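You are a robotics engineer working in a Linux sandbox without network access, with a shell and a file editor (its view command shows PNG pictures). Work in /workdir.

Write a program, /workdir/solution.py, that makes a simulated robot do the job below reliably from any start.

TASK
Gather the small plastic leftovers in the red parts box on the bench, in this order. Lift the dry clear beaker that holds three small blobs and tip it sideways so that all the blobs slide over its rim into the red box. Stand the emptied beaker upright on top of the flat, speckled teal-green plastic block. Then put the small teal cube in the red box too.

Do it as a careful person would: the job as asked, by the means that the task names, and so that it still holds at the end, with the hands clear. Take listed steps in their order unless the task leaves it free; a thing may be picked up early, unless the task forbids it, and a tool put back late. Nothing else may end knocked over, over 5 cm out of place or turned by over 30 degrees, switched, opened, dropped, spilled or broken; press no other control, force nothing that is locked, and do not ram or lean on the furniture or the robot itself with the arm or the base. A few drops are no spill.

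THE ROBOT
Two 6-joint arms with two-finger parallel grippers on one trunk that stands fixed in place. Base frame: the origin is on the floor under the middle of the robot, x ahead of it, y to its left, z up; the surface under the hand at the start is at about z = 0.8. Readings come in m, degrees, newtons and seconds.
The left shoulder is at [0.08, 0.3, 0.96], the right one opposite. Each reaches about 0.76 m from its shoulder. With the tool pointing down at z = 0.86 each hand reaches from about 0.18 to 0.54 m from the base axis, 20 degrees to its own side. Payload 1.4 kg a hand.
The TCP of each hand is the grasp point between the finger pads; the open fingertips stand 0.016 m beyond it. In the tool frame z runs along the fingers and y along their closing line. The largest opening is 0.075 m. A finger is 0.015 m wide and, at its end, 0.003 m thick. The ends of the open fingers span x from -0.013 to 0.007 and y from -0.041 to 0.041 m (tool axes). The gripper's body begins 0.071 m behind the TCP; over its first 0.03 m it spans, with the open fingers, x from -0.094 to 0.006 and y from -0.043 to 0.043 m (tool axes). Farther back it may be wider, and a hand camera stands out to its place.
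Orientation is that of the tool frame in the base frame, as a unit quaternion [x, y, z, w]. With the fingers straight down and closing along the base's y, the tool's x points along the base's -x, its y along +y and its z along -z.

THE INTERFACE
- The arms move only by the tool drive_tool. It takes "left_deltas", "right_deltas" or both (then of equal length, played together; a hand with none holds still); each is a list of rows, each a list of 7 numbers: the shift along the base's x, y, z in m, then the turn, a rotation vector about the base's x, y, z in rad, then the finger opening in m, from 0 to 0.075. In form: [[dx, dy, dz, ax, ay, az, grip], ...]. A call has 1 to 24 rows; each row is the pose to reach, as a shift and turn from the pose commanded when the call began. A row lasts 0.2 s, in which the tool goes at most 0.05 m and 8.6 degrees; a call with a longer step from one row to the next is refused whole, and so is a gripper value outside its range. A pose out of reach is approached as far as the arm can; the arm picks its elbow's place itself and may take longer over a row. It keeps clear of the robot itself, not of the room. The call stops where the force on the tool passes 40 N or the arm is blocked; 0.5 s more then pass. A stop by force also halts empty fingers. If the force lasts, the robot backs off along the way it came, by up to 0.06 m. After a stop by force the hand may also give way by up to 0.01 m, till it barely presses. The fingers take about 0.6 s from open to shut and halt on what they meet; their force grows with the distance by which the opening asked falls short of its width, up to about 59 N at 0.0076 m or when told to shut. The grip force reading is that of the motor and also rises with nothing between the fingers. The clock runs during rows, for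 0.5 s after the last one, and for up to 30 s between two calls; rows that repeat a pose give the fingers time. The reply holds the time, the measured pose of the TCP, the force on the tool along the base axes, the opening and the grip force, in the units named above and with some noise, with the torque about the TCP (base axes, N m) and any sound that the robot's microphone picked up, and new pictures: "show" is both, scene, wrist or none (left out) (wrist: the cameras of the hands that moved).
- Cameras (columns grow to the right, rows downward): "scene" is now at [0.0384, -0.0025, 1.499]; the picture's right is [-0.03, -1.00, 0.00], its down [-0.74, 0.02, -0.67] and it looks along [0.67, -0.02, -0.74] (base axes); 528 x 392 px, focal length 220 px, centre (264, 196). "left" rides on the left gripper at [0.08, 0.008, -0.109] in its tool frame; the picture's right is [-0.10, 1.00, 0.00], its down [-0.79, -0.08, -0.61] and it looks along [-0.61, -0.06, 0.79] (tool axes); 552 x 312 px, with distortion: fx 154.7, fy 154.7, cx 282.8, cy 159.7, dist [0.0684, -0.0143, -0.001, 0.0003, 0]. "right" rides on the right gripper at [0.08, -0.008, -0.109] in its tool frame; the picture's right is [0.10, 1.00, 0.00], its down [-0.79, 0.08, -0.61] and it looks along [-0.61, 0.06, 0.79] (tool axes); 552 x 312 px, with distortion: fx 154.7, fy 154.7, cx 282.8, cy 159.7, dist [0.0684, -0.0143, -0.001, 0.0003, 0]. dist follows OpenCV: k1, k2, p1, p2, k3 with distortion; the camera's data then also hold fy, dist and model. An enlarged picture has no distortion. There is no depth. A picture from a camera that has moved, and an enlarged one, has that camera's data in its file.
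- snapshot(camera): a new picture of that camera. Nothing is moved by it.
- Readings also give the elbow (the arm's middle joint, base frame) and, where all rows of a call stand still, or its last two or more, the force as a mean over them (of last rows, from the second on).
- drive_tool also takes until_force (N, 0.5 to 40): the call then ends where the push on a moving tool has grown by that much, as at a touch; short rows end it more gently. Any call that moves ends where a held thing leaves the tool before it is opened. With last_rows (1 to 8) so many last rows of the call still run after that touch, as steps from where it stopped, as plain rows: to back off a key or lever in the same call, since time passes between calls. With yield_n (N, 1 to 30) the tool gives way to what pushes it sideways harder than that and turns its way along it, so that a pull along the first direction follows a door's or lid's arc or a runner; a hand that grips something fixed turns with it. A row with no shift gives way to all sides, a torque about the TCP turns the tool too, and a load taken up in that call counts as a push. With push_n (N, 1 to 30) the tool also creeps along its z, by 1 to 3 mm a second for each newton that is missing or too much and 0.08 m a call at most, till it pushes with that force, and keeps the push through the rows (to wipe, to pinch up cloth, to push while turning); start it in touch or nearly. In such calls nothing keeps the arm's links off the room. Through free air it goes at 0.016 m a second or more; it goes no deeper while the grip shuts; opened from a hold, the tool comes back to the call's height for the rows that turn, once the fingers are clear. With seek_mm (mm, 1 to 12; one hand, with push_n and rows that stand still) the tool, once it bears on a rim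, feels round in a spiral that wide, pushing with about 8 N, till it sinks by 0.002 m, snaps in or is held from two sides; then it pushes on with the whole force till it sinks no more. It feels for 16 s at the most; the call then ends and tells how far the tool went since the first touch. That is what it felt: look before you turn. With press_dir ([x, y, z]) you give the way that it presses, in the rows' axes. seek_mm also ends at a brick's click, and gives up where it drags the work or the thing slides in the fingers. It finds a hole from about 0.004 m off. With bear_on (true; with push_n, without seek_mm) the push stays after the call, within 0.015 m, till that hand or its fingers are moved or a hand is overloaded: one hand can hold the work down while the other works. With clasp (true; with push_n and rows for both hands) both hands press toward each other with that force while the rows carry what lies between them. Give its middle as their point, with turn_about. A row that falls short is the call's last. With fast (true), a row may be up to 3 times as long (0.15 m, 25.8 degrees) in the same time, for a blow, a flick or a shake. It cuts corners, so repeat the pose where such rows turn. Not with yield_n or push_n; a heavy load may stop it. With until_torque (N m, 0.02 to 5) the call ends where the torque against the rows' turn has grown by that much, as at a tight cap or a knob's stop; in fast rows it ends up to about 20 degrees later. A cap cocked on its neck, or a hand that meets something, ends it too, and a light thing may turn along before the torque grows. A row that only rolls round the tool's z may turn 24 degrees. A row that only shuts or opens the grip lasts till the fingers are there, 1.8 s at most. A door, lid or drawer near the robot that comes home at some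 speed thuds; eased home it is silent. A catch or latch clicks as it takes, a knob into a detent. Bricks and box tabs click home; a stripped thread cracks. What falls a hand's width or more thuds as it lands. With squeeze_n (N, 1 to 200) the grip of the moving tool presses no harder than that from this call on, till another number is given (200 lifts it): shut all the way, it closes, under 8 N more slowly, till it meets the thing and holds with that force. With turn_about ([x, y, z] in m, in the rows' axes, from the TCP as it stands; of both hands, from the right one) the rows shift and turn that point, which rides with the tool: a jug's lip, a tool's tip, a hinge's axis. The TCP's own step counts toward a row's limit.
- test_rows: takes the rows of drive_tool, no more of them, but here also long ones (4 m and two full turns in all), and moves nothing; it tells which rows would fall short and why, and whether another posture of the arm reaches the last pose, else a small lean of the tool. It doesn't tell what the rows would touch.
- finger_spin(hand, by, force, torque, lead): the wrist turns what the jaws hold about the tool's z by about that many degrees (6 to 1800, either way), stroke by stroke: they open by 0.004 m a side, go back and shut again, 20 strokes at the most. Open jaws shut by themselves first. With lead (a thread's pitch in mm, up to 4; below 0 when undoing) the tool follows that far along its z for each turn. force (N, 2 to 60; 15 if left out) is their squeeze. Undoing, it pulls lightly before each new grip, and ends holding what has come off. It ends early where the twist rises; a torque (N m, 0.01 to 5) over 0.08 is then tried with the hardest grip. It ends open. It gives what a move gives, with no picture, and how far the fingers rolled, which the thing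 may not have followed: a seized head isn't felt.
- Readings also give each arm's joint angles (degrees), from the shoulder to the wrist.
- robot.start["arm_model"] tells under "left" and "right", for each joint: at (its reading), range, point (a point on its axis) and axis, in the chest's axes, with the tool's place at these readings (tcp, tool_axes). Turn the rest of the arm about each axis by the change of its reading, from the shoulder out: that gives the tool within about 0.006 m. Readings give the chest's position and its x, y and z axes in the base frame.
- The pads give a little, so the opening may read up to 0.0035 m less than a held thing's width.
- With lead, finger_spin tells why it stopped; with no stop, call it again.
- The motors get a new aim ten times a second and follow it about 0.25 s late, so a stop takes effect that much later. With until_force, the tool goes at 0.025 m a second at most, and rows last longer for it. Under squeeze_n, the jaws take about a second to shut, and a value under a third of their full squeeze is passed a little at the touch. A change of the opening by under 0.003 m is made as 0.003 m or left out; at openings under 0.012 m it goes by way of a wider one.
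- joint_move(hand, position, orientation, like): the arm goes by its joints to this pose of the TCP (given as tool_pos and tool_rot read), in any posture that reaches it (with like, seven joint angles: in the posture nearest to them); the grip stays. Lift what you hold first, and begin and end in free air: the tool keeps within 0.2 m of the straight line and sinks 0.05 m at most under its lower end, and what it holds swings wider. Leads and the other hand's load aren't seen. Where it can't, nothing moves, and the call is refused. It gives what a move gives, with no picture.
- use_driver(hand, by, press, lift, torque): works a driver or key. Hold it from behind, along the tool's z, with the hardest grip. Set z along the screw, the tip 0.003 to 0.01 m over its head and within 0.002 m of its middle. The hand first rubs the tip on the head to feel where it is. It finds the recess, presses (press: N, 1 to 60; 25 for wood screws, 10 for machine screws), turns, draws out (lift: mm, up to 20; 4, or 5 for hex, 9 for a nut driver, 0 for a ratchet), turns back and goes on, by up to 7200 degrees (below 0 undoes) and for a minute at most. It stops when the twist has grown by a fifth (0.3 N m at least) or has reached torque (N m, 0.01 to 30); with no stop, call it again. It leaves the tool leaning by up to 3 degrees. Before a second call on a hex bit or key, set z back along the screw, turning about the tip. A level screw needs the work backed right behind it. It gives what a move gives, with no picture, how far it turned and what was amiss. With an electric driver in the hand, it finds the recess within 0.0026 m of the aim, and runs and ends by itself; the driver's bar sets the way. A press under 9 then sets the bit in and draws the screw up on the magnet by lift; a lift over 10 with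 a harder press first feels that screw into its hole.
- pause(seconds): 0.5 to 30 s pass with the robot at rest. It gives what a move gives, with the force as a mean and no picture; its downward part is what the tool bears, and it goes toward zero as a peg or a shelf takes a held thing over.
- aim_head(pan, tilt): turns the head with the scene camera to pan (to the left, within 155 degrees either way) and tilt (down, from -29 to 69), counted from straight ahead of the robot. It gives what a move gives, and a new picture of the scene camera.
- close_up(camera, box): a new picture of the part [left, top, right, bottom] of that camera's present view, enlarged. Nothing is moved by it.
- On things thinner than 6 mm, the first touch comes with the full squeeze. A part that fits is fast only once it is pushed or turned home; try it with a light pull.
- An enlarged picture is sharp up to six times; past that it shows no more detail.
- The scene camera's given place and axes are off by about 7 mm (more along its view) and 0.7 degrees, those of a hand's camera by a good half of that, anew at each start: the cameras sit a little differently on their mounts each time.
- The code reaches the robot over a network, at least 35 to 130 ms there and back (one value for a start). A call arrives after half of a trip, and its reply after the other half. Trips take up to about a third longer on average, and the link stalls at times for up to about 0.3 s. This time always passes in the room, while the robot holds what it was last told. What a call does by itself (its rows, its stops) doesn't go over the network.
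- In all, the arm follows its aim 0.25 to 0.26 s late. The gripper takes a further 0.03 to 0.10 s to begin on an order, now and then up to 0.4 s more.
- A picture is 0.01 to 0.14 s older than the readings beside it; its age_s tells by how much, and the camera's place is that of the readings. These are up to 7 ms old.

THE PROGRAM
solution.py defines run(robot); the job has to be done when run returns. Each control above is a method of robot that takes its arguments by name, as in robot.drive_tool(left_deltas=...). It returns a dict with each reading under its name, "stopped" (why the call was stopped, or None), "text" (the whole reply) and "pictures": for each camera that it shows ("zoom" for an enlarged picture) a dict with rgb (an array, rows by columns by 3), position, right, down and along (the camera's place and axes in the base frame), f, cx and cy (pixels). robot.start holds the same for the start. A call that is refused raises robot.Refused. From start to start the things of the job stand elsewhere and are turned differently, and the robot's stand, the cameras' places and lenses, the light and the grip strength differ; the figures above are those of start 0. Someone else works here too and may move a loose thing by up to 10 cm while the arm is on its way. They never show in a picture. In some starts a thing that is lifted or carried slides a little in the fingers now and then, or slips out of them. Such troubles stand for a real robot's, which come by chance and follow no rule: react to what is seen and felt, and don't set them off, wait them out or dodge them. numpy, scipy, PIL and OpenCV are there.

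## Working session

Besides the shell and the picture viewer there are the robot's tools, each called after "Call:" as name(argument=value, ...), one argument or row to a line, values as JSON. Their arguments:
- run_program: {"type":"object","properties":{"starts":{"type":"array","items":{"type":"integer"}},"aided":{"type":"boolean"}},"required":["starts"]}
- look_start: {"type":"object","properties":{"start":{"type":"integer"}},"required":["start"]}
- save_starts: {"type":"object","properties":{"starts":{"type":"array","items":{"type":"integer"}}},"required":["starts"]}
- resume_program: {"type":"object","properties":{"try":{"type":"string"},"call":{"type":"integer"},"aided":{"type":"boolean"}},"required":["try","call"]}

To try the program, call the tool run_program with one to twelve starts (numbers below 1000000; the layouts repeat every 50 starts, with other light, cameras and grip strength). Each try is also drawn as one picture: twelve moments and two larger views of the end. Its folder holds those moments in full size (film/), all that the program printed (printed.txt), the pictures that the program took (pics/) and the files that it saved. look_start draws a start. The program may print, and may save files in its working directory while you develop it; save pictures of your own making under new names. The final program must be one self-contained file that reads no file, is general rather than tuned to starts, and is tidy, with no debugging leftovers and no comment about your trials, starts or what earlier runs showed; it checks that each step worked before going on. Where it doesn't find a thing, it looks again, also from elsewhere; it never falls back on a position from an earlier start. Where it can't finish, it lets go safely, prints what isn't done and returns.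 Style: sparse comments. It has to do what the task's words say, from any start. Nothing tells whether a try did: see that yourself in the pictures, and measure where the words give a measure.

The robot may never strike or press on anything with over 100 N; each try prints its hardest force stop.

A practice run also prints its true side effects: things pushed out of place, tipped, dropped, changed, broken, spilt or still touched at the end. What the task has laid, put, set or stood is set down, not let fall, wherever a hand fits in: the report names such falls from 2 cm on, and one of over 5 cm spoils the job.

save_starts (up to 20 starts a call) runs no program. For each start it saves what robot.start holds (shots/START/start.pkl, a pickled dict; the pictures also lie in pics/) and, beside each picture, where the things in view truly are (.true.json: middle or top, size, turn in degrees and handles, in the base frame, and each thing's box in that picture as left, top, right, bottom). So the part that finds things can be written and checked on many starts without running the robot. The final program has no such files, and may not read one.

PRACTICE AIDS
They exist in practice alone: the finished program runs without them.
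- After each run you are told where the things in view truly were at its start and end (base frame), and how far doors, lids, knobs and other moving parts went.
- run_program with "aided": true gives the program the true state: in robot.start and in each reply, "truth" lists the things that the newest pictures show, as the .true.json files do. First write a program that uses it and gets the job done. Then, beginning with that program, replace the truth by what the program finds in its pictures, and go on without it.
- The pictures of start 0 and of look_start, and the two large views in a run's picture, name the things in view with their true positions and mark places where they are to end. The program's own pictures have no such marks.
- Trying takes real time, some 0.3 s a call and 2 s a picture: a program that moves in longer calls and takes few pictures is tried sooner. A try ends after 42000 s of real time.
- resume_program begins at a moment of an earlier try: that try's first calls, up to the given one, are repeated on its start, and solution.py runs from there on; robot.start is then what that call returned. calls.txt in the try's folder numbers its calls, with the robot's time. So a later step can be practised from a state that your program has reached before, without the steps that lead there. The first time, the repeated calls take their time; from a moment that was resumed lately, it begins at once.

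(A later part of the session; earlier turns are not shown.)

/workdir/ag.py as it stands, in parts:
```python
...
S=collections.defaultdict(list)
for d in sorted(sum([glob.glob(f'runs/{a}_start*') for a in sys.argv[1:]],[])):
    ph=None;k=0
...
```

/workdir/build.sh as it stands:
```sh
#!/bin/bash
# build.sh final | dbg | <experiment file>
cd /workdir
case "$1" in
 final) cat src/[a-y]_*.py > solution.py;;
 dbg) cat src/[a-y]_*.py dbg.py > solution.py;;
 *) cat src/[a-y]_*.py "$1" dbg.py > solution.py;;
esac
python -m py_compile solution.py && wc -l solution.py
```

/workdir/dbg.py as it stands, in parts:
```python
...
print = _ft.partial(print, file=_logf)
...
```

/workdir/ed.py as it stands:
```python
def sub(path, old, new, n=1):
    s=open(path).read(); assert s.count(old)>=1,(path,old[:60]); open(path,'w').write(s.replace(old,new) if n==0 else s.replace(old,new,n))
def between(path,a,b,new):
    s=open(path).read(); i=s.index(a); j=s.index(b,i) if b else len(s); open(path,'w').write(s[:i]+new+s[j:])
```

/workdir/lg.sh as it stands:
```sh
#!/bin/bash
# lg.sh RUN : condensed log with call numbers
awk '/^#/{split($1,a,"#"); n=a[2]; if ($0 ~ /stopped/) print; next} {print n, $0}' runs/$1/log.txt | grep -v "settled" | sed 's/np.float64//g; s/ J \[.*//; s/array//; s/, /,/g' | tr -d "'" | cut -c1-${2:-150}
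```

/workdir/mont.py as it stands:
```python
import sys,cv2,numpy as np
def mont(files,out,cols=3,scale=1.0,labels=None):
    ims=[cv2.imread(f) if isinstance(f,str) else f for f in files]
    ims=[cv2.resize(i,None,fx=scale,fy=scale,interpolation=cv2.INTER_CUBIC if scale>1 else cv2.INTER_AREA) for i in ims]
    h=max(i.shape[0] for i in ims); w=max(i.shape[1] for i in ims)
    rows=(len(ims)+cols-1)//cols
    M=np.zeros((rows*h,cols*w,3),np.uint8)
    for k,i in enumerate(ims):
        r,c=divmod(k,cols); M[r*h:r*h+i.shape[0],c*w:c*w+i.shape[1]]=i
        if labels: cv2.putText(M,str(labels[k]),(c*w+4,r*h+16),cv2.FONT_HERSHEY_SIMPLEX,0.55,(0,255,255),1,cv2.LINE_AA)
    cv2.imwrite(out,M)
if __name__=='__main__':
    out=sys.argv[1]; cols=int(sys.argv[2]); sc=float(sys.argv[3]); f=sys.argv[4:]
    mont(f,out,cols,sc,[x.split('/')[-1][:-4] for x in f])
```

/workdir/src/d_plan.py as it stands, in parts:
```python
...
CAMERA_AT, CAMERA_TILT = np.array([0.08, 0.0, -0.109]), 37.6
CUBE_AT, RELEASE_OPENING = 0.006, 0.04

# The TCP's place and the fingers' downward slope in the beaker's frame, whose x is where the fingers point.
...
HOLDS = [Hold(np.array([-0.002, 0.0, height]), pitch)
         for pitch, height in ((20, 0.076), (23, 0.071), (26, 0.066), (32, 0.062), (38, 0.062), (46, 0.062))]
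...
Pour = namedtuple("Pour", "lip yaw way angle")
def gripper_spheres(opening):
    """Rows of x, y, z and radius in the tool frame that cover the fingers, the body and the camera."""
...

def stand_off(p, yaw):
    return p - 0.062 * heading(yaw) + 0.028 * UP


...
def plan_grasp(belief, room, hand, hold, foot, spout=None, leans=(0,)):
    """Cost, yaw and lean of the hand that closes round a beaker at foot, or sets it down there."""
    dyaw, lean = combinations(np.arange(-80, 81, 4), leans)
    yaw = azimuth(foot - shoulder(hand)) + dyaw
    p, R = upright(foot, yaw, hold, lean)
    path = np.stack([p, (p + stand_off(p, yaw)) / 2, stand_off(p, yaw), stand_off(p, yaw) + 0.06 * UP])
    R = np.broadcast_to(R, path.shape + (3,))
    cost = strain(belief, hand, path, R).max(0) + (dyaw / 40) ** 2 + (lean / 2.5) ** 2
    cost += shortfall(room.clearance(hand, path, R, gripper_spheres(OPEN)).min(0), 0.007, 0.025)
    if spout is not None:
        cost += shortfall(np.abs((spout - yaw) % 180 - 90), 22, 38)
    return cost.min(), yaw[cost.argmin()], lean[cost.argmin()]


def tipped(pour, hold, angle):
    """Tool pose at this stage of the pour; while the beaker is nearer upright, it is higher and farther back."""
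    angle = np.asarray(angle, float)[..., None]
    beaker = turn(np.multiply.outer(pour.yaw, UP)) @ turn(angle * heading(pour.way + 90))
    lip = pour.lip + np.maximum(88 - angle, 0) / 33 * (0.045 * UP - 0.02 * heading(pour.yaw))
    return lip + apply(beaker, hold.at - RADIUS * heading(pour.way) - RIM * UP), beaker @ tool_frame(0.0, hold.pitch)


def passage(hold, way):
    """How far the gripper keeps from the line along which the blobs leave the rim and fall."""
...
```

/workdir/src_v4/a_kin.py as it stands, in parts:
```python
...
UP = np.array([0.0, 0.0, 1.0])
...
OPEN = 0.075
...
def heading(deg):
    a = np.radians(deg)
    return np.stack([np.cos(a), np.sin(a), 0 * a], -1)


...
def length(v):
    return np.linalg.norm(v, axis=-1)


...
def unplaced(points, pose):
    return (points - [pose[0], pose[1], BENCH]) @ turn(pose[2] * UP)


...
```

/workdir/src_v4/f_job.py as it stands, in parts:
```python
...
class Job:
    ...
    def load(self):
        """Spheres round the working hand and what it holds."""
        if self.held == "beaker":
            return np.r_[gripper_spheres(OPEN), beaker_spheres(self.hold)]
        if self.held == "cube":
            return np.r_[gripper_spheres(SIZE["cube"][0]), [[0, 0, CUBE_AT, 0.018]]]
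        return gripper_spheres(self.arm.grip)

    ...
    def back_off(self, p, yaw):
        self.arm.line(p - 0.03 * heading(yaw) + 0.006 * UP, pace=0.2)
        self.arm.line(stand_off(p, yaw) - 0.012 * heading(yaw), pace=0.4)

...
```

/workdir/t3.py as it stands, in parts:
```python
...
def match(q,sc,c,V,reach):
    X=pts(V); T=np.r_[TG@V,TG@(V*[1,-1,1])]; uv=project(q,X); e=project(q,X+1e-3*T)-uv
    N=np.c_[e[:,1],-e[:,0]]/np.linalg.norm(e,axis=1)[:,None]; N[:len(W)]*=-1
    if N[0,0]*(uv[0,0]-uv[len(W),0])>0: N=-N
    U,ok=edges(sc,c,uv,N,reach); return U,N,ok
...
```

```bash
cd /workdir && export OMP_NUM_THREADS=1 OPENBLAS_NUM_THREADS=1 && python - <<'E'
from ed import *
sub('src/d_plan.py','''def stand_off(p, yaw):
    return p - 0.062 * heading(yaw) + 0.028 * UP
''','''def stand_off(p, yaw, back=0.062):
    return p - back * heading(yaw) + 0.028 * UP
''')
sub('src/d_plan.py','''stand_off(p, yaw), stand_off(p, yaw) + 0.06 * UP])''','''stand_off(p, yaw), stand_off(p, yaw, BACK_OFF) + 0.06 * UP])''')
sub('src/d_plan.py','''CUBE_AT, RELEASE_OPENING = 0.006, 0.04
''','''CUBE_AT, RELEASE_OPENING, BACK_OFF = 0.006, 0.04, 0.074
''')
sub('src/f_job.py','''stand_off(p, yaw) - 0.012 * heading(yaw), pace=0.4''','''stand_off(p, yaw, BACK_OFF), pace=0.4''')
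E
(python t7.py $(seq 0 19) > /tmp/a.txt & python t7.py $(seq 20 39) > /tmp/b.txt; wait); cat /tmp/a.txt /tmp/b.txt | grep '|' | sed 's/ z0\.[0-9]* w[-0-9]* a[0-9]*//g' | paste - - | cut -c1-190
```

```text
0 l 5 p32 g0 pl0 po5 | r 1 p32 g0 pl0 po1 4.7	1 l 72 p32 g0 pl0 po72 | r 2 p32 g0 pl0 po2 4.3
2 l 6 p32 g0 pl0 po5 | r 2 p32 g1 pl0 po1 4.5	3 l 3 p32 g0 pl0 po3 | r 9 p23 g2 pl0 po1 3.9
4 l 3 p32 g0 pl0 po3 | r 1 p32 g0 pl0 po1 6.7	5 l 15 p26 g1 pl0 po13 | r 3 p32 g0 pl0 po3 5.7
6 l 4 p32 g0 pl0 po3 | r 5 p32 g2 pl0 po1 6.7	7 l 9 p32 g0 pl0 po9 | r 2 p32 g0 pl0 po1 7.3
8 l 7 p32 g0 pl0 po7 | r 5 p26 g1 pl0 po2 5.4	9 l 77 p26 g1 pl0 po74 | r 5 p26 g1 pl0 po2 4.5
10 l 17 p23 g1 pl0 po13 | r none 2.0	11 l 13 p26 g1 pl0 po11 | r 15 p38 g2 pl0 po11 5.3
12 l 14 p26 g1 pl1 po11 | r 4 p32 g1 pl0 po3 5.9	13 l 2 p32 g0 pl0 po2 | r 2 p32 g0 pl0 po1 4.6
14 l 5 p32 g0 pl0 po5 | r 1 p32 g0 pl0 po1 4.5	15 l 12 p26 g1 pl0 po9 | r 2 p32 g0 pl0 po1 3.5
16 l 7 p26 g1 pl0 po4 | r 4 p26 g1 pl0 po1 3.9	17 l 10 p26 g2 pl0 po5 | r 2 p32 g0 pl0 po1 6.0
18 l 72 p26 g1 pl0 po70 | r 2 p32 g0 pl0 po2 4.1	19 l 17 p23 g1 pl0 po13 | r 2 p32 g0 pl0 po2 4.3
20 l 9 p32 g1 pl0 po7 | r 2 p32 g0 pl0 po2 5.1	21 l 7 p32 g0 pl0 po6 | r 7 p32 g3 pl0 po1 2.8
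22 l 70 p32 g0 pl0 po70 | r 4 p32 g0 pl0 po4 5.0	23 l 9 p32 g0 pl0 po8 | r 2 p32 g0 pl0 po1 6.4
24 l 8 p32 g0 pl0 po8 | r 2 p32 g0 pl0 po1 6.7	25 l 24 p20 g2 pl1 po14 | r 2 p32 g0 pl0 po2 5.5
26 l 8 p32 g0 pl0 po8 | r 4 p32 g1 pl0 po2 6.0	27 l 2 p32 g0 pl0 po2 | r 2 p32 g1 pl0 po1 6.6
28 l 86 p20 g5 pl0 po72 | r 7 p26 g2 pl0 po2 2.9	29 l 14 p32 g3 pl0 po9 | r 1 p32 g0 pl0 po1 6.6
30 l 21 p23 g2 pl0 po14 | r 4 p32 g0 pl0 po4 5.7	31 l 24 p20 g2 pl0 po17 | r 13 p26 g1 pl3 po7 3.4
32 l 3091 p20 g2 pl0 po3082 | r 11 p26 g1 pl0 po9 3.4	33 l 72 p26 g1 pl0 po69 | r 12 p23 g2 pl0 po4 2.9
34 l 72 p26 g1 pl0 po69 | r 2 p32 g0 pl0 po2 3.6	35 l 8 p32 g0 pl0 po8 | r 2 p32 g0 pl0 po1 4.4
36 l 3725 p23 g2 pl0 po3718 | r 10 p26 g1 pl0 po8 3.2	37 l 13 p26 g1 pl0 po10 | r 5 p26 g1 pl0 po2 3.1
38 l 5 p32 g0 pl0 po5 | r 3 p38 g0 pl0 po3 3.2	39 l 5 p32 g0 pl0 po5 | r 3 p32 g1 pl0 po2 5.2
```

```bash
cd /workdir && ./build.sh dbg && cat sm.py
```

```text
1520 solution.py
import pickle,sys,glob,re,numpy as np
# one line per run: final truth relations + key numbers
for d in sorted(glob.glob(f'runs/{sys.argv[1]}_start*'),key=lambda s:int(s.split('start')[1])):
    L=pickle.load(open(d+'/log.pkl','rb')); txt=open(d+'/log.txt').read(); T={}; T0={}
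    for n,k,r in L:
        if isinstance(r,dict):
            for t in r.get('truth') or []: T[t['name']]=t; T0.setdefault(t['name'],t)
    s=d[5:]
    if T:
        c=lambda n:np.array(T[n]['centre']); b=T['red parts box']; a=np.radians(b['yaw']); q=(c('test cube')-c('red parts box'))[:2]@np.array([[np.cos(a),-np.sin(a)],[np.sin(a),np.cos(a)]])
        s+=f" off {np.linalg.norm((c('lab beaker')-c('printed block'))[:2])*1e3:.0f} z{c('lab beaker')[2]} cube {np.round(q*1e3)} z{c('test cube')[2]} boxmv {np.linalg.norm(c('red parts box')-T0['red parts box']['centre'])*1e3:.0f}"
    f=lambda p:re.findall(p,txt)
    s+=f" spot {f(r'spot ([\d.]+)')} clar {min(map(float,f(r'clarity ([\d.]+)')),default=0)} pour {[x.split() for x in f(r'  pour .*\] \[(.*)\]')][-1:]} stow {f(r'  stow ([\d.]+)')[-1:]}".replace("'","")
    print(s)
```

Call:
run_program(
  starts=[27,77,81,132,88,60,61,78],
  aided=true,
)

```text
start 27: the program ran to its end; ended at 148 s after 82 calls; force stops 0; side effects: none; picture: runs/025_start27/film.png
truly, at the start (base frame, m): lab beaker middle [0.574, 0.059, 0.847], turned -50.0 degrees; red parts box middle [0.462, -0.119, 0.83], turned 89.0 degrees; printed block middle [0.326, 0.188, 0.811], turned -64.0 degrees; test cube middle [0.328, 0.017, 0.812], turned -128.0 degrees; laptop lid middle [0.454, -0.436, 0.813], turned to -0.0 degrees (shut 0.0, open 125.0); laptop middle [0.454, -0.436, 0.805], turned -90.0 degrees; printed bracket middle [0.402, -0.138, 0.821], turned 140.0 degrees; printed bracket middle [0.522, -0.14, 0.821], turned 89.0 degrees; sponge middle [0.56, 0.18, 0.816]; cable comb middle [0.462, -0.099, 0.811], turned 114.0 degrees; used print sheet middle [0.618, 0.375, 0.801], turned -90.0 degrees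; printed pot middle [0.655, 0.54, 0.822], turned -90.0 degrees; glue stick middle [0.76, 0.2, 0.848], turned -90.0 degrees; beaker of water middle [0.8, 0.285, 0.847], turned -90.0 degrees; printed gear middle [0.728, 0.535, 0.81], turned -90.0 degrees
truly, at the end (base frame, m): lab beaker middle [0.327, 0.189, 0.869], turned -59.0 degrees; red parts box middle [0.462, -0.119, 0.83], turned 90.0 degrees; printed block middle [0.326, 0.188, 0.811], turned -64.0 degrees; test cube middle [0.471, -0.155, 0.818], turned -80.0 degrees; laptop lid middle [0.454, -0.436, 0.813], turned to -0.0 degrees (shut 0.0, open 125.0); laptop middle [0.454, -0.436, 0.805], turned -90.0 degrees; printed bracket middle [0.401, -0.138, 0.821], turned 141.0 degrees; used print sheet middle [0.618, 0.375, 0.801], turned -90.0 degrees; printed bracket middle [0.522, -0.14, 0.821], turned 90.0 degrees; sponge middle [0.56, 0.18, 0.816]; printed pot middle [0.655, 0.54, 0.822], turned -90.0 degrees; cable comb middle [0.462, -0.099, 0.811], turned 115.0 degrees
truly, parts that move: laptop lid turns from 0 (shut) to 125 (open) degrees: -0 at the start, -0 to -0 on the way, -0 at the end; pliers handle turns from 0 (shut) to 28 (open) degrees: 0 at the start, 0 to 0 on the way, 0 at the end

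start 77: the program ran to its end; ended at 151 s after 84 calls; force stops 0; side effects: none; picture: runs/025_start77/film.png
truly, at the start (base frame, m): lab beaker middle [0.574, 0.059, 0.847], turned -50.0 degrees; red parts box middle [0.462, -0.119, 0.83], turned 89.0 degrees; printed block middle [0.326, 0.188, 0.811], turned -64.0 degrees; test cube middle [0.328, 0.017, 0.812], turned -128.0 degrees; laptop lid middle [0.454, -0.436, 0.813], turned to -0.0 degrees (shut 0.0, open 125.0); laptop middle [0.454, -0.436, 0.805], turned -90.0 degrees; printed bracket middle [0.402, -0.138, 0.821], turned 140.0 degrees; printed bracket middle [0.522, -0.14, 0.821], turned 89.0 degrees; sponge middle [0.56, 0.18, 0.816]; cable comb middle [0.462, -0.099, 0.811], turned 114.0 degrees; used print sheet middle [0.618, 0.375, 0.801], turned -90.0 degrees; printed pot middle [0.655, 0.54, 0.822], turned -90.0 degrees; glue stick middle [0.76, 0.2, 0.848], turned -90.0 degrees; beaker of water middle [0.8, 0.285, 0.847], turned -90.0 degrees; printed gear middle [0.728, 0.535, 0.81], turned -90.0 degrees
truly, at the end (base frame, m): lab beaker middle [0.331, 0.188, 0.869], turned -61.0 degrees; red parts box middle [0.463, -0.118, 0.83], turned 89.0 degrees; purge blob middle [0.448, -0.128, 0.805], turned -48.0 degrees; purge blob middle [0.49, -0.149, 0.808], turned 99.0 degrees; purge blob middle [0.462, -0.135, 0.805], turned 160.0 degrees; printed block middle [0.326, 0.188, 0.811], turned -64.0 degrees; test cube middle [0.517, -0.074, 0.815], turned -110.0 degrees; laptop lid middle [0.454, -0.436, 0.813], turned to -0.0 degrees (shut 0.0, open 125.0); laptop middle [0.454, -0.436, 0.805], turned -90.0 degrees; printed bracket middle [0.403,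 -0.138, 0.821], turned 139.0 degrees; used print sheet middle [0.618, 0.375, 0.801], turned -90.0 degrees; sponge middle [0.56, 0.18, 0.816]; printed bracket middle [0.523, -0.139, 0.821], turned 89.0 degrees; printed pot middle [0.655, 0.54, 0.822], turned -90.0 degrees; cable comb middle [0.463, -0.098, 0.811], turned 114.0 degrees
truly, parts that move: laptop lid turns from 0 (shut) to 125 (open) degrees: -0 at the start, -0 to -0 on the way, -0 at the end; pliers handle turns from 0 (shut) to 28 (open) degrees: 0 at the start, 0 to 0 on the way, 0 at the end

start 81: the program ran to its end; ended at 195 s after 104 calls; force stops 0; side effects: none; picture: runs/025_start81/film.png
truly, at the start (base frame, m): lab beaker middle [0.541, -0.021, 0.847], turned -96.0 degrees; red parts box middle [0.71, -0.077, 0.83], turned 176.0 degrees; printed block middle [0.48, 0.29, 0.811], turned -145.0 degrees; test cube middle [0.366, 0.05, 0.812], turned 76.0 degrees; laptop lid middle [0.554, -0.386, 0.813], turned to -0.0 degrees (shut 0.0, open 125.0); laptop middle [0.554, -0.386, 0.805], turned -90.0 degrees; sponge middle [0.66, 0.23, 0.816]; used print sheet middle [0.718, 0.425, 0.801], turned -90.0 degrees; cable comb middle [0.69, -0.076, 0.811], turned -159.0 degrees; printed bracket middle [0.726, -0.138, 0.821], turned -133.0 degrees; printed bracket middle [0.734, -0.018, 0.821], turned 176.0 degrees
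truly, at the end (base frame, m): lab beaker middle [0.478, 0.29, 0.869], turned -79.0 degrees; red parts box middle [0.708, -0.079, 0.83], turned 176.0 degrees; printed block middle [0.48, 0.29, 0.811], turned -145.0 degrees; test cube middle [0.694, -0.116, 0.818], turned -40.0 degrees; laptop lid middle [0.554, -0.386, 0.813], turned to -0.0 degrees (shut 0.0, open 125.0); laptop middle [0.554, -0.386, 0.805], turned -90.0 degrees
truly, parts that move: laptop lid turns from 0 (shut) to 125 (open) degrees: -0 at the start, -0 to -0 on the way, -0 at the end; pliers handle turns from 0 (shut) to 28 (open) degrees: 0 at the start, 0 to 0 on the way, 0 at the end
Setback: the cube is not where it was

start 132: the program ran to its end; ended at 148 s after 88 calls; force stops 0; side effects: none; picture: runs/025_start132/film.png
truly, at the start (base frame, m): lab beaker middle [0.637, 0.048, 0.847], turned 73.0 degrees; red parts box middle [0.741, -0.144, 0.83], turned 59.0 degrees; printed block middle [0.365, 0.016, 0.811], turned 88.0 degrees; test cube middle [0.545, -0.145, 0.812], turned 148.0 degrees; laptop lid middle [0.554, -0.436, 0.813], turned to -0.0 degrees (shut 0.0, open 125.0); laptop middle [0.554, -0.436, 0.805], turned -90.0 degrees; sponge middle [0.66, 0.18, 0.816]; printed bracket middle [0.679, -0.131, 0.821], turned 109.0 degrees; used print sheet middle [0.718, 0.375, 0.801], turned -90.0 degrees; printed bracket middle [0.782, -0.192, 0.821], turned 59.0 degrees; cable comb middle [0.751, -0.127, 0.811], turned 84.0 degrees; printed pot middle [0.755, 0.54, 0.822], turned -90.0 degrees
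truly, at the end (base frame, m): lab beaker middle [0.365, 0.013, 0.869], turned 87.0 degrees; red parts box middle [0.74, -0.143, 0.83], turned 59.0 degrees; printed block middle [0.365, 0.016, 0.811], turned 88.0 degrees; test cube middle [0.727, -0.117, 0.815], turned 91.0 degrees; laptop lid middle [0.554, -0.436, 0.813], turned to -0.0 degrees (shut 0.0, open 125.0); laptop middle [0.554, -0.436, 0.805], turned -90.0 degrees
truly, parts that move: laptop lid turns from 0 (shut) to 125 (open) degrees: -0 at the start, -0 to -0 on the way, -0 at the end; pliers handle turns from 0 (shut) to 28 (open) degrees: 0 at the start, 0 to 0 on the way, 0 at the end

start 88: the program ran to its end; ended at 158 s after 87 calls; force stops 0; side effects: none; picture: runs/025_start88/film.png
truly, at the start (base frame, m): lab beaker middle [0.551, 0.133, 0.847], turned -145.0 degrees; red parts box middle [0.541, -0.109, 0.83], turned 85.0 degrees; printed block middle [0.429, 0.089, 0.811], turned 93.0 degrees; test cube middle [0.312, 0.023, 0.812], turned -94.0 degrees; laptop lid middle [0.504, -0.386, 0.813], turned to -0.0 degrees (shut 0.0, open 125.0); laptop middle [0.504, -0.386, 0.805], turned -90.0 degrees; printed bracket middle [0.479, -0.123, 0.821], turned 135.0 degrees; sponge middle [0.61, 0.23, 0.816]; printed bracket middle [0.599, -0.134, 0.821], turned 85.0 degrees; cable comb middle [0.543, -0.089, 0.811], turned 110.0 degrees; used print sheet middle [0.668, 0.425, 0.801], turned -90.0 degrees; glue stick middle [0.81, 0.25, 0.848], turned -90.0 degrees; printed pot middle [0.705, 0.59, 0.822], turned -90.0 degrees
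truly, at the end (base frame, m): lab beaker middle [0.434, 0.09, 0.869], turned -158.0 degrees; red parts box middle [0.541, -0.109, 0.83], turned 85.0 degrees; printed block middle [0.429, 0.089, 0.811], turned 93.0 degrees; test cube middle [0.505, -0.08, 0.815], turned -174.0 degrees; laptop lid middle [0.504, -0.386, 0.813], turned to -0.0 degrees (shut 0.0, open 125.0); laptop middle [0.504, -0.386, 0.805], turned -90.0 degrees; sponge middle [0.61, 0.23, 0.816]; printed bracket middle [0.481, -0.123, 0.821], turned 139.0 degrees; used print sheet middle [0.668, 0.425, 0.801], turned -90.0 degrees
truly, parts that move: laptop lid turns from 0 (shut) to 125 (open) degrees: -0 at the start, -0 to -0 on the way, -0 at the end; pliers handle turns from 0 (shut) to 28 (open) degrees: 0 at the start, 0 to 0 on the way, 0 at the end

start 60: the program ran to its end; ended at 266 s after 154 calls; force stops 0; side effects: none; picture: runs/025_start60/film.png
truly, at the start (base frame, m): lab beaker middle [0.703, 0.119, 0.847], turned -152.0 degrees; red parts box middle [0.673, -0.088, 0.83], turned -47.0 degrees; printed block middle [0.447, 0.085, 0.811], turned -33.0 degrees; test cube middle [0.345, 0.028, 0.812], turned -69.0 degrees; laptop lid middle [0.554, -0.386, 0.813], turned to -0.0 degrees (shut 0.0, open 125.0); laptop middle [0.554, -0.386, 0.805], turned -90.0 degrees; sponge middle [0.66, 0.23, 0.816]; printed bracket middle [0.615, -0.114, 0.821], turned -47.0 degrees; used print sheet middle [0.718, 0.425, 0.801], turned -90.0 degrees; cable comb middle [0.687, -0.103, 0.811], turned -22.0 degrees; printed bracket middle [0.703, -0.032, 0.821], turned 3.0 degrees
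truly, at the end (base frame, m): lab beaker middle [0.448, 0.086, 0.869], turned -164.0 degrees; red parts box middle [0.674, -0.088, 0.83], turned -47.0 degrees; printed block middle [0.447, 0.085, 0.811], turned -33.0 degrees; test cube middle [0.663, -0.135, 0.815], turned -55.0 degrees; laptop lid middle [0.554, -0.386, 0.813], turned to -0.0 degrees (shut 0.0, open 125.0); laptop middle [0.554, -0.386, 0.805], turned -90.0 degrees
truly, parts that move: laptop lid turns from 0 (shut) to 125 (open) degrees: -0 at the start, -0 to -0 on the way, -0 at the end; pliers handle turns from 0 (shut) to 28 (open) degrees: 0 at the start, 0 to 0 on the way, 0 at the end
Setback: a blob is still in the beaker | Setback: the beaker has to be taken anew | Setback: a blob is still in the beaker

start 61: the program ran to its end; ended at 152 s after 89 calls; force stops 0; side effects: none; picture: runs/025_start61/film.png
truly, at the start (base frame, m): lab beaker middle [0.591, 0.076, 0.847], turned -63.0 degrees; red parts box middle [0.687, -0.066, 0.83], turned 92.0 degrees; printed block middle [0.379, 0.096, 0.811], turned -42.0 degrees; test cube middle [0.523, -0.068, 0.812], turned -167.0 degrees; laptop lid middle [0.554, -0.386, 0.813], turned to -0.0 degrees (shut 0.0, open 125.0); laptop middle [0.554, -0.386, 0.805], turned -90.0 degrees; sponge middle [0.66, 0.23, 0.816]; printed bracket middle [0.628, -0.088, 0.821], turned 142.0 degrees; used print sheet middle [0.718, 0.425, 0.801], turned -90.0 degrees; cable comb middle [0.686, -0.046, 0.811], turned 117.0 degrees; printed bracket middle [0.748, -0.084, 0.821], turned 92.0 degrees
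truly, at the end (base frame, m): lab beaker middle [0.38, 0.098, 0.869], turned -22.0 degrees; red parts box middle [0.688, -0.065, 0.83], turned 92.0 degrees; printed block middle [0.379, 0.096, 0.811], turned -42.0 degrees; test cube middle [0.66, -0.052, 0.815], turned -171.0 degrees; laptop lid middle [0.554, -0.386, 0.813], turned to -0.0 degrees (shut 0.0, open 125.0); laptop middle [0.554, -0.386, 0.805], turned -90.0 degrees
truly, parts that move: laptop lid turns from 0 (shut) to 125 (open) degrees: -0 at the start, -0 to -0 on the way, -0 at the end; pliers handle turns from 0 (shut) to 28 (open) degrees: 0 at the start, 0 to 0 on the way, 0 at the end

start 78: the program ran to its end; ended at 174 s after 102 calls; force stops 0; side effects: none; picture: runs/025_start78/film.png
truly, at the start (base frame, m): lab beaker middle [0.71, 0.012, 0.847], turned -115.0 degrees; red parts box middle [0.671, -0.186, 0.83], turned -13.0 degrees; printed block middle [0.476, 0.074, 0.811], turned 117.0 degrees; test cube middle [0.439, -0.139, 0.812], turned 112.0 degrees; laptop lid middle [0.554, -0.486, 0.813], turned to -0.0 degrees (shut 0.0, open 125.0); laptop middle [0.554, -0.486, 0.805], turned -90.0 degrees; cable comb middle [0.69, -0.191, 0.811], turned 12.0 degrees; printed bracket middle [0.665, -0.123, 0.821], turned 37.0 degrees; sponge middle [0.66, 0.13, 0.816]; used print sheet middle [0.718, 0.325, 0.801], turned -90.0 degrees; printed pot middle [0.755, 0.49, 0.822], turned -90.0 degrees
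truly, at the end (base frame, m): lab beaker middle [0.476, 0.073, 0.869], turned -99.0 degrees; red parts box middle [0.671, -0.186, 0.83], turned -13.0 degrees; purge blob middle [0.594, -0.092, 0.802], turned 31.0 degrees; printed block middle [0.476, 0.074, 0.811], turned 116.0 degrees; test cube middle [0.709, -0.249, 0.815], turned 75.0 degrees; laptop lid middle [0.554, -0.486, 0.813], turned to -0.0 degrees (shut 0.0, open 125.0); laptop middle [0.554, -0.486, 0.805], turned -90.0 degrees; printed bracket middle [0.638, -0.24, 0.821], turned -13.0 degrees
truly, parts that move: laptop lid turns from 0 (shut) to 125 (open) degrees: -0 at the start, -0 to -0 on the way, -0 at the end; pliers handle turns from 0 (shut) to 28 (open) degrees: 0 at the start, 0 to 0 on the way, 0 at the end
Setback: the cube is not where it was
```

```bash
cd /workdir && python sm.py 025; ./lg.sh 025_start78 | sed -n 1,60p | grep -v agree | cut -c1-130 | head -40; python - <<'E'
import pickle,glob,numpy as np
for d in ('025_start78','025_start60'):
    L=pickle.load(open(f'runs/{d}/log.pkl','rb')); last=None
    for i,(n,k,r) in enumerate(L):
        if isinstance(r,dict) and r.get('truth'):
            b=[np.round(t['centre'],3).tolist() for t in r['truth'] if 'blob' in t['name']]
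            if b and b!=last: print(d,i,b); last=b
E
```

```text
025_start27 off 1 z0.869 cube [-36.  -9.] z0.818 boxmv 0 spot [0.13] clar 0.54 pour [[-86., -40., 130.]] stow [1.0]
025_start60 off 1 z0.869 cube [ 27. -40.] z0.815 boxmv 1 spot [0.54, 0.54, 0.07] clar 0.5 pour [[-43., -100., 120.]] stow [9.5]
025_start61 off 2 z0.869 cube [14. 28.] z0.815 boxmv 1 spot [0.07] clar 0.54 pour [[41., 50., 130.]] stow [12.1]
025_start77 off 5 z0.869 cube [ 45. -53.] z0.815 boxmv 1 spot [0.07] clar 0.6 pour [[-86., -40., 130.]] stow [1.4]
025_start78 off 1 z0.869 cube [ 51. -53.] z0.815 boxmv 0 spot [0.17] clar 0.46 pour [[50., 40., 130.]] stow [9.2]
025_start81 off 2 z0.869 cube [11. 38.] z0.818 boxmv 3 spot [0.09] clar 0.48 pour [[39., 50., 130.]] stow [20.9]
025_start88 off 5 z0.869 cube [26. 38.] z0.815 boxmv 0 spot [0.09] clar 0.59 pour [[-81., -40., 130.]] stow [2.2]
025_start132 off 3 z0.869 cube [16. 25.] z0.815 boxmv 1 spot [0.07] clar 0.55 pour [[53., 50., 120.]] stow [18.1]
7   survey {box: [0.672,-0.194,166.36],block: [0.479,0.067,115.985],cube: [0.44,-0.145,21.469],beaker: [0.712,0.003,63.0]} 0.0 Fal
7 == take_beaker
7   plan_beaker (right,Hold(at=([-0.002, 0.   , 0.066]),pitch=26),(24.911707056166833))
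9   plan_beaker (right,Hold(at=([-0.002, 0.   , 0.071]),pitch=23),(25.02157859484992))
15   glass [ 2.5 -0.3  1. ] tilt 2.8 clarity 0.46
18   glass [ 0.7 -2.   1.8] tilt 1.3 clarity 0.47
26   glass [ 0.5 -0.4  3. ] tilt 4.3 clarity 0.52
26   hold [-2.6  0.  67.9] 21.4
26 == pour
26   pour 1.4 [0.016 0.054 0.122] [ 50.  40. 130.]
29   glass [-0.4  0.1  1.1] tilt 56.9 clarity 0.65
29   hold [-2.1 -0.  66.9] 22.5
37   glass [ 0.5  0.2 -0.9] tilt 36.5 clarity 0.74
37   hold [-2.6 -0.  67.8] 21.4
37   spot 0.17
37 == stand_beaker
39   glass [ 0.8 -0.1 -0. ] tilt 25.5 clarity 0.6
39   hold [-3.4  0.  67.9] 23.9
42   glass [-0.5 -0.  -0.1] tilt 2.1 clarity 0.62
42   hold [-3.   0.  67.9] 22.1
49   glass [ 0.5 -0.4 -0. ] tilt 1.4 clarity 0.66
49   hold [-3.4  0.  68. ] 22.3
57   survey {box: [0.681,-0.186,166.522],block: [0.487,0.074,116.078],cube: [0.449,-0.139,21.571],beaker: [0.487,0.072,78.0]} 0.02
57 == take_cube
57   stow 2017.3 [-0.022  0.049  0.025] [ 0.44 -0.34 -0.83]
57   stow 8.7 [-0.03   0.039  0.031] [ 0.77 -0.28 -0.57]
65 Setback: the cube is not where it was
71   survey {box: [0.682,-0.186,166.51],block: [0.488,0.074,116.097],cube: [0.458,-0.211,18.665],beaker: [0.488,0.072,78.0]} 0.022
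71 == take_cube
71   stow 2016.9 [-0.022  0.049  0.025] [ 0.44 -0.34 -0.83]
71   stow 6.7 [-0.031  0.05   0.025] [ 0.7  -0.25 -0.67]
81 == stow_cube
83   stow 9.2 [-0.027  0.049  0.03 ] [ 0.77 -0.28 -0.57]
102   survey {box: [0.683,-0.186,166.624],block: [0.488,0.074,116.105],beaker: [0.488,0.072,78.0]} 0.022 True
025_start78 36 [[0.683, -0.145, 0.805], [0.594, -0.092, 0.802]]
025_start78 56 [[0.594, -0.092, 0.802], [0.697, -0.125, 0.805]]
025_start78 57 [[0.594, -0.092, 0.802]]
025_start78 70 [[0.594, -0.092, 0.802], [0.697, -0.125, 0.805]]
025_start78 71 [[0.594, -0.092, 0.802]]
025_start78 85 [[0.683, -0.145, 0.805], [0.594, -0.092, 0.802]]
025_start78 92 [[0.684, -0.145, 0.805], [0.594, -0.092, 0.802]]
025_start78 96 [[0.594, -0.092, 0.802], [0.697, -0.125, 0.805]]
025_start78 100 [[0.697, -0.125, 0.805]]
025_start78 101 [[0.594, -0.092, 0.802], [0.697, -0.125, 0.805]]
025_start60 32 [[0.671, -0.171, 0.805]]
025_start60 34 [[0.671, -0.171, 0.805], [0.616, -0.149, 0.805], [0.629, -0.157, 0.805]]
025_start60 39 [[0.671, -0.171, 0.805]]
025_start60 42 [[0.671, -0.171, 0.805], [0.616, -0.149, 0.805], [0.629, -0.157, 0.805]]
025_start60 45 [[0.671, -0.171, 0.805]]
025_start60 63 [[0.671, -0.171, 0.805], [0.629, -0.157, 0.805]]
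025_start60 87 [[0.671, -0.171, 0.805], [0.616, -0.149, 0.805], [0.629, -0.157, 0.805]]
025_start60 94 [[0.671, -0.171, 0.805]]
025_start60 97 [[0.671, -0.171, 0.805], [0.616, -0.149, 0.805], [0.629, -0.157, 0.805]]
025_start60 122 [[0.671, -0.171, 0.805]]
```

View /workdir/runs/025_start78/film.png

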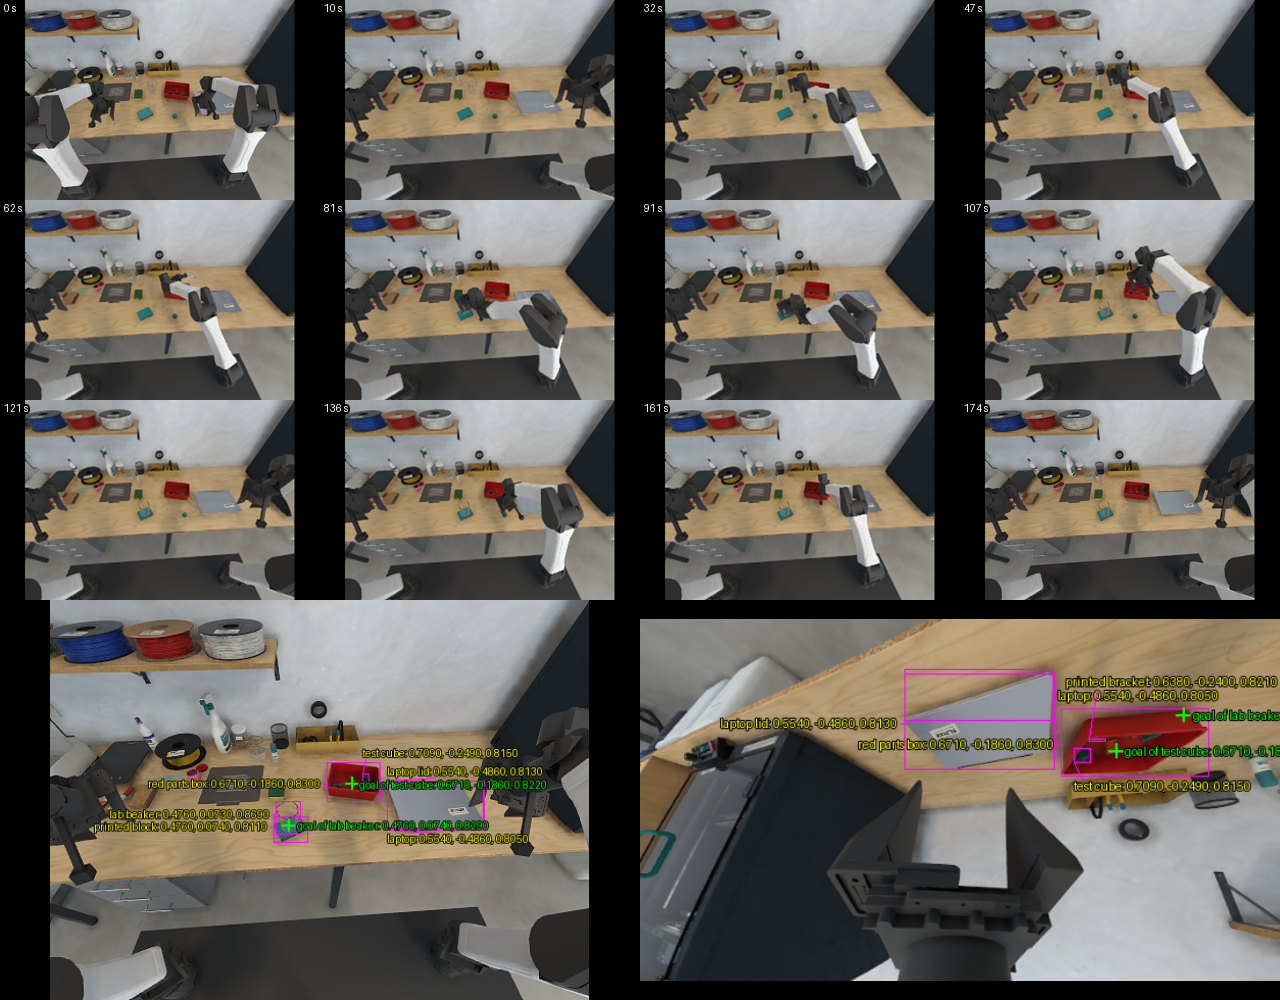

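```bash
cd /workdir && cat > t36.py <<'E'
from lib import *
import re
tot=0;seen=0
for d in sorted(sum([glob.glob(f'runs/{a}_start*') for a in sys.argv[1:]],[])):
    if not os.path.exists(d+'/log.pkl'): continue
    L=pickle.load(open(d+'/log.pkl','rb')); txt=open(d+'/log.txt').read()
    po=re.findall(r'  pour \S+ \[(.*)\] \[(.*)\]',txt)
    if not po: continue
    blobs=[]; box=None
    for n,k,r in L:
        if isinstance(r,dict):
            for t in r.get('truth') or []:
                if t['name']=='red parts box': box=np.r_[t['centre'][:2],t['yaw']]
                if 'blob' in t['name']:
                    key=tuple(np.round(t['size'],4)); c=np.array(t['centre'])
                    if c[2]>0.85: continue
                    blobs=[b for b in blobs if b[0]!=key]+[(key,c)]
    lip=np.array(po[0][0].split(),float); yaw,way,ang=np.array(po[0][1].split(),float)
    bel=re.findall(r"'box': \[([^\]]*)\]",txt)[0].split(','); byaw=float(bel[2])
    bx=box.copy(); bx[2]=box[2]+180*round((byaw-box[2])/180)
    dirn=heading(yaw+way-bx[2]); out=[]
    for key,c in blobs:
        u=unplaced(c,bx); rel=u-lip; m=(np.array([0.075,0.1])-np.abs(u[:2])).min()
        out.append(f"({rel@dirn*1e3:.0f},{rel@np.cross(UP,dirn)*1e3:.0f} z{u[2]*1e3:.0f}{' OUT' if m<0 else ''})")
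    tot+=3; seen+=len(blobs)
    print(d[5:].replace('start',''),f'w{way:.0f} z{lip[2]:.2f}',*out)
print(seen,tot)
E
python t36.py 014 021 022 025; python - <<'E'
import pickle
L=pickle.load(open('/workdir/runs/025_start78/log.pkl','rb'))
print([t for t in L[36][2]['truth'] if 'blob' in t['name']])
E
```

```text
014_0 w40 z0.12 (55,24 z21)
014_14 w30 z0.11 (63,-33 z5)
014_15 w-40 z0.12 (73,-17 z5)
014_16 w30 z0.11 (54,-14 z5)
014_2 w-30 z0.11 (67,-38 z5)
014_3 w-40 z0.14 (-11,19 z5)
014_31 w50 z0.12 (-17,-26 z5)
014_5 w-40 z0.12 (85,15 z5)
014_8 w40 z0.12 (84,-31 z5)
021_17 w-40 z0.11 (81,1 z5)
021_18 w40 z0.14 (137,-10 z5)
021_19 w20 z0.11 (76,2 z5)
021_20 w40 z0.12 (78,39 z5)
021_21 w-30 z0.11 (42,-5 z8)
021_22 w40 z0.12 (10,-16 z8)
021_23 w20 z0.11 (41,8 z5)
021_24 w30 z0.11 (33,-11 z5)
021_25 w40 z0.14 (128,-66 z5)
021_26 w40 z0.12 (84,40 z5)
022_27 w-40 z0.11 (45,-67 z8)
022_29 w-40 z0.12 (42,12 z5)
022_30 w-40 z0.12 (19,97 z5)
022_34 w40 z0.12 (54,-22 z5)
022_35 w20 z0.12 (-11,-14 z5)
022_37 w40 z0.12 (83,-15 z5)
022_38 w20 z0.12 (55,13 z5)
022_39 w40 z0.12 (72,53 z8)
022_58 w40 z0.12 (61,-10 z5)
022_82 w50 z0.12 (62,-69 z5)
025_132 w50 z0.12 (74,-37 z5)
025_27 w-40 z0.11 (64,-77 z5)
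025_60 w-60 z0.14 (65,94 z5)
025_61 w50 z0.12 (103,-39 z5)
025_77 w-40 z0.11 (61,-2 z5)
025_78 w40 z0.12 (110,-54 z5)
025_81 w50 z0.11 (18,-48 z5)
025_88 w-40 z0.12 (85,10 z8)
37 111
[{'name': 'purge blob', 'centre': [0.683, -0.145, 0.805], 'size': [0.013, 0.011, 0.005], 'yaw': -104.0, 'tilt': 0, 'foot_top_z': [0.803, 0.808]}, {'name': 'purge blob', 'centre': [0.594, -0.092, 0.802], 'size': [0.013, 0.011, 0.005], 'yaw': 31.0, 'tilt': 0, 'foot_top_z': [0.8, 0.805]}]
```

```bash
cd /workdir && python - <<'E'
from ed import *
sub('t36.py',"blobs=[b for b in blobs if b[0]!=key]+[(key,c)]","blobs=[b for b in blobs if length(b[1]-c)>0.006]+[(key,c)]")
E
python t36.py 014 021 022 025 | cut -c1-110
```

```text
014_0 w40 z0.12 (33,-4 z5) (68,-39 z5) (55,24 z21)
014_14 w30 z0.11 (120,83 z8) (46,-18 z5) (63,-33 z5)
014_15 w-40 z0.12 (72,-51 z8) (79,20 z5) (73,-17 z5)
014_16 w30 z0.11 (56,-7 z5) (85,-15 z5) (61,-63 z5) (54,-14 z5)
014_2 w-30 z0.11 (64,-81 z9) (121,-6 z5) (67,-38 z5)
014_3 w-40 z0.14 (93,-14 z5) (92,30 z5) (-11,19 z5)
014_31 w50 z0.12 (20,3 z5) (36,3 z5) (-17,-26 z5)
014_5 w-40 z0.12 (89,-5 z5) (11,-59 z5) (85,15 z5)
014_8 w40 z0.12 (42,2 z5) (14,-11 z9) (84,-31 z5)
021_17 w-40 z0.11 (121,-12 z5) (96,-64 z5) (81,1 z5)
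021_18 w40 z0.14 (141,-38 z9) (137,-10 z5)
021_19 w20 z0.11 (76,2 z5)
021_20 w40 z0.12 (-15,74 z8) (90,-9 z9) (78,39 z5)
021_21 w-30 z0.11 (81,-81 z5) (42,-5 z8)
021_22 w40 z0.12 (-41,-60 z9) (10,-16 z8)
021_23 w20 z0.11 (75,27 z5) (67,-32 z5) (41,8 z5)
021_24 w30 z0.11 (80,-28 z5) (47,47 z9) (33,-11 z5)
021_25 w40 z0.14 (76,11 z5) (80,-15 z5) (128,-66 z5)
021_26 w40 z0.12 (62,-75 z5) (40,40 z5) (84,40 z5)
022_27 w-40 z0.11 (45,-67 z8)
022_29 w-40 z0.12 (45,-73 z5) (68,44 z9) (42,12 z5)
022_30 w-40 z0.12 (61,-3 z5) (15,89 z5) (81,17 z5) (19,97 z5)
022_34 w40 z0.12 (75,9 z9) (93,6 z9) (79,-28 z5) (54,-22 z5)
022_35 w20 z0.12 (-18,-22 z8) (4,20 z5) (-11,-14 z5)
022_37 w40 z0.12 (21,6 z5) (39,-0 z8) (83,-15 z5)
022_38 w20 z0.12 (97,-3 z5) (48,-13 z8) (55,13 z5)
022_39 w40 z0.12 (65,21 z5) (-6,-26 z5) (72,53 z8)
022_58 w40 z0.12 (26,-19 z5) (42,-29 z5) (61,-10 z5)
022_82 w50 z0.12 (50,-61 z5) (66,-86 z5) (70,-22 z5) (62,-69 z5)
025_132 w50 z0.12 (100,-34 z5) (54,-53 z5) (60,-55 z5) (74,-37 z5)
025_27 w-40 z0.11 (91,26 z5) (110,-4 z5) (64,-77 z5)
025_60 w-60 z0.14 (77,36 z5) (77,51 z5) (65,94 z5)
025_61 w50 z0.12 (81,-15 z5) (93,-43 z8) (103,-39 z5)
025_77 w-40 z0.11 (64,-17 z5) (56,29 z8) (61,-2 z5)
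025_78 w40 z0.12 (90,-41 z5) (143,49 z2 OUT) (110,-54 z5)
025_81 w50 z0.11 (123,-20 z8) (18,-48 z5)
025_88 w-40 z0.12 (98,-2 z5) (81,-3 z5) (85,10 z8)
108 111
```

```bash
cd /workdir && cat > t37.py <<'E'
from lib import *
sp=gripper_spheres(OPEN)
for H in (HOLDS[1],HOLDS[3],HOLDS[5]):
    print('pitch',H.pitch,' rows: angle; cols: way 0,10,..90: lowest gripper point under the lip (mm)/sphere index')
    for a in (88,105,115,120,130):
        o=[]
        for way in range(0,91,10):
            p,R=tipped(Pour(np.zeros(3),0.,float(way),a),H,a); z=(p+sp[:,:3]@R.T)[:,2]-sp[:,3]
            o.append(f'{z.min()*1e3:4.0f}/{z.argmin():<2d}')
        print(a,*o)
    print('pass',np.round(passage(H,np.arange(0,91,10.))*1e3))
print(np.round(sp[[0,1,2,3,4,5,6,21,24,25,26,41,44]],3).tolist())
E
python t37.py; python - <<'E'
import pickle,glob,collections,re
c=collections.Counter()
for d in glob.glob('/workdir/runs/02[125]_start*/log.pkl'):
    for n,k,r in pickle.load(open(d,'rb')):
        if isinstance(r,dict):
            for l in r.get('text','').split('\n'):
                if not re.match(r'(left_|right_|time_s|chest|head pan|picture|truth|left joints|right joints)',l): c[re.sub(r'[-\d.]+','#',l)[:110]]+=1
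print(*c.most_common(12),sep='\n')
E
```

```text
pitch 23  rows: angle; cols: way 0,10,..90: lowest gripper point under the lip (mm)/sphere index
88   17/8    10/28    5/28   -0/28   -4/28   -7/28  -12/44  -22/44  -30/44  -39/41
105   21/8    15/28    9/28   -1/44  -13/44  -26/44  -37/44  -46/44  -54/44  -60/44
115   20/24    8/44   -4/44  -16/44  -28/44  -39/44  -50/44  -59/44  -66/44  -72/44
120   11/24   -0/44  -12/44  -24/44  -35/44  -46/44  -56/44  -65/44  -72/44  -77/44
130   -8/24  -18/44  -28/44  -38/44  -49/44  -58/44  -67/44  -75/44  -81/44  -86/44
pass [39. 35. 31. 26. 21. 16. 10.  3. -2. -2.]
pitch 32  rows: angle; cols: way 0,10,..90: lowest gripper point under the lip (mm)/sphere index
88   16/8     9/28    4/28   -1/28   -5/28  -12/44  -21/44  -28/44  -33/44  -39/41
105   23/24   10/44   -2/44  -14/44  -25/44  -35/44  -43/44  -50/44  -56/44  -59/44
115    7/24   -5/44  -16/44  -27/44  -38/44  -47/44  -55/44  -62/44  -67/44  -70/44
120   -1/24  -12/44  -23/44  -34/44  -44/44  -53/44  -60/44  -67/44  -71/44  -74/44
130  -17/24  -27/44  -37/44  -46/44  -55/44  -63/44  -70/44  -75/44  -79/44  -82/44
pass [40. 36. 31. 27. 22. 17. 12.  6. -1. -3.]
pitch 46  rows: angle; cols: way 0,10,..90: lowest gripper point under the lip (mm)/sphere index
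88   15/8     8/44   -3/44  -14/44  -22/44  -29/44  -34/44  -37/44  -38/44  -39/41
105   -4/24  -15/44  -26/44  -36/44  -45/44  -51/44  -56/44  -59/44  -60/44  -59/44
115  -18/24  -29/44  -39/44  -48/44  -56/44  -63/44  -67/44  -70/44  -71/44  -69/44
120  -25/6   -35/44  -45/44  -54/44  -61/44  -67/44  -72/44  -74/44  -75/44  -74/44
130  -41/6   -47/44  -56/44  -64/44  -70/44  -76/44  -80/44  -82/44  -82/44  -87/4 
pass [40. 35. 30. 25. 19. 12.  4. -3.  2.  0.]
[[0.088, 0.0, -0.118, 0.02], [0.055, 0.0, -0.138, 0.018], [0.02, 0.0, -0.148, 0.018], [-0.044, 0.0, -0.125, 0.038], [-0.044, 0.0, -0.166, 0.038], [-0.016, -0.022, -0.088, 0.024], [-0.072, -0.022, -0.088, 0.024], [0.004, -0.072, -0.068, 0.003], [-0.089, -0.072, -0.068, 0.003], [-0.016, 0.022, -0.088, 0.024], [-0.072, 0.022, -0.088, 0.024], [0.004, 0.072, -0.068, 0.003], [-0.089, 0.072, -0.068, 0.003]]
('taken', 493)
('# times; it has an f, cx and cy of its own', 421)
('heard: thud, thud, thud', 16)
('heard: thud, thud', 9)
('stopped in row # (right hand): the held thing left the tool; the commanded pose is now the measured one', 4)
('heard: thud', 3)
("left hand out of reach, approached as far as the arm can: row # (row #: the arm would meet the robot's body; s", 2)
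```

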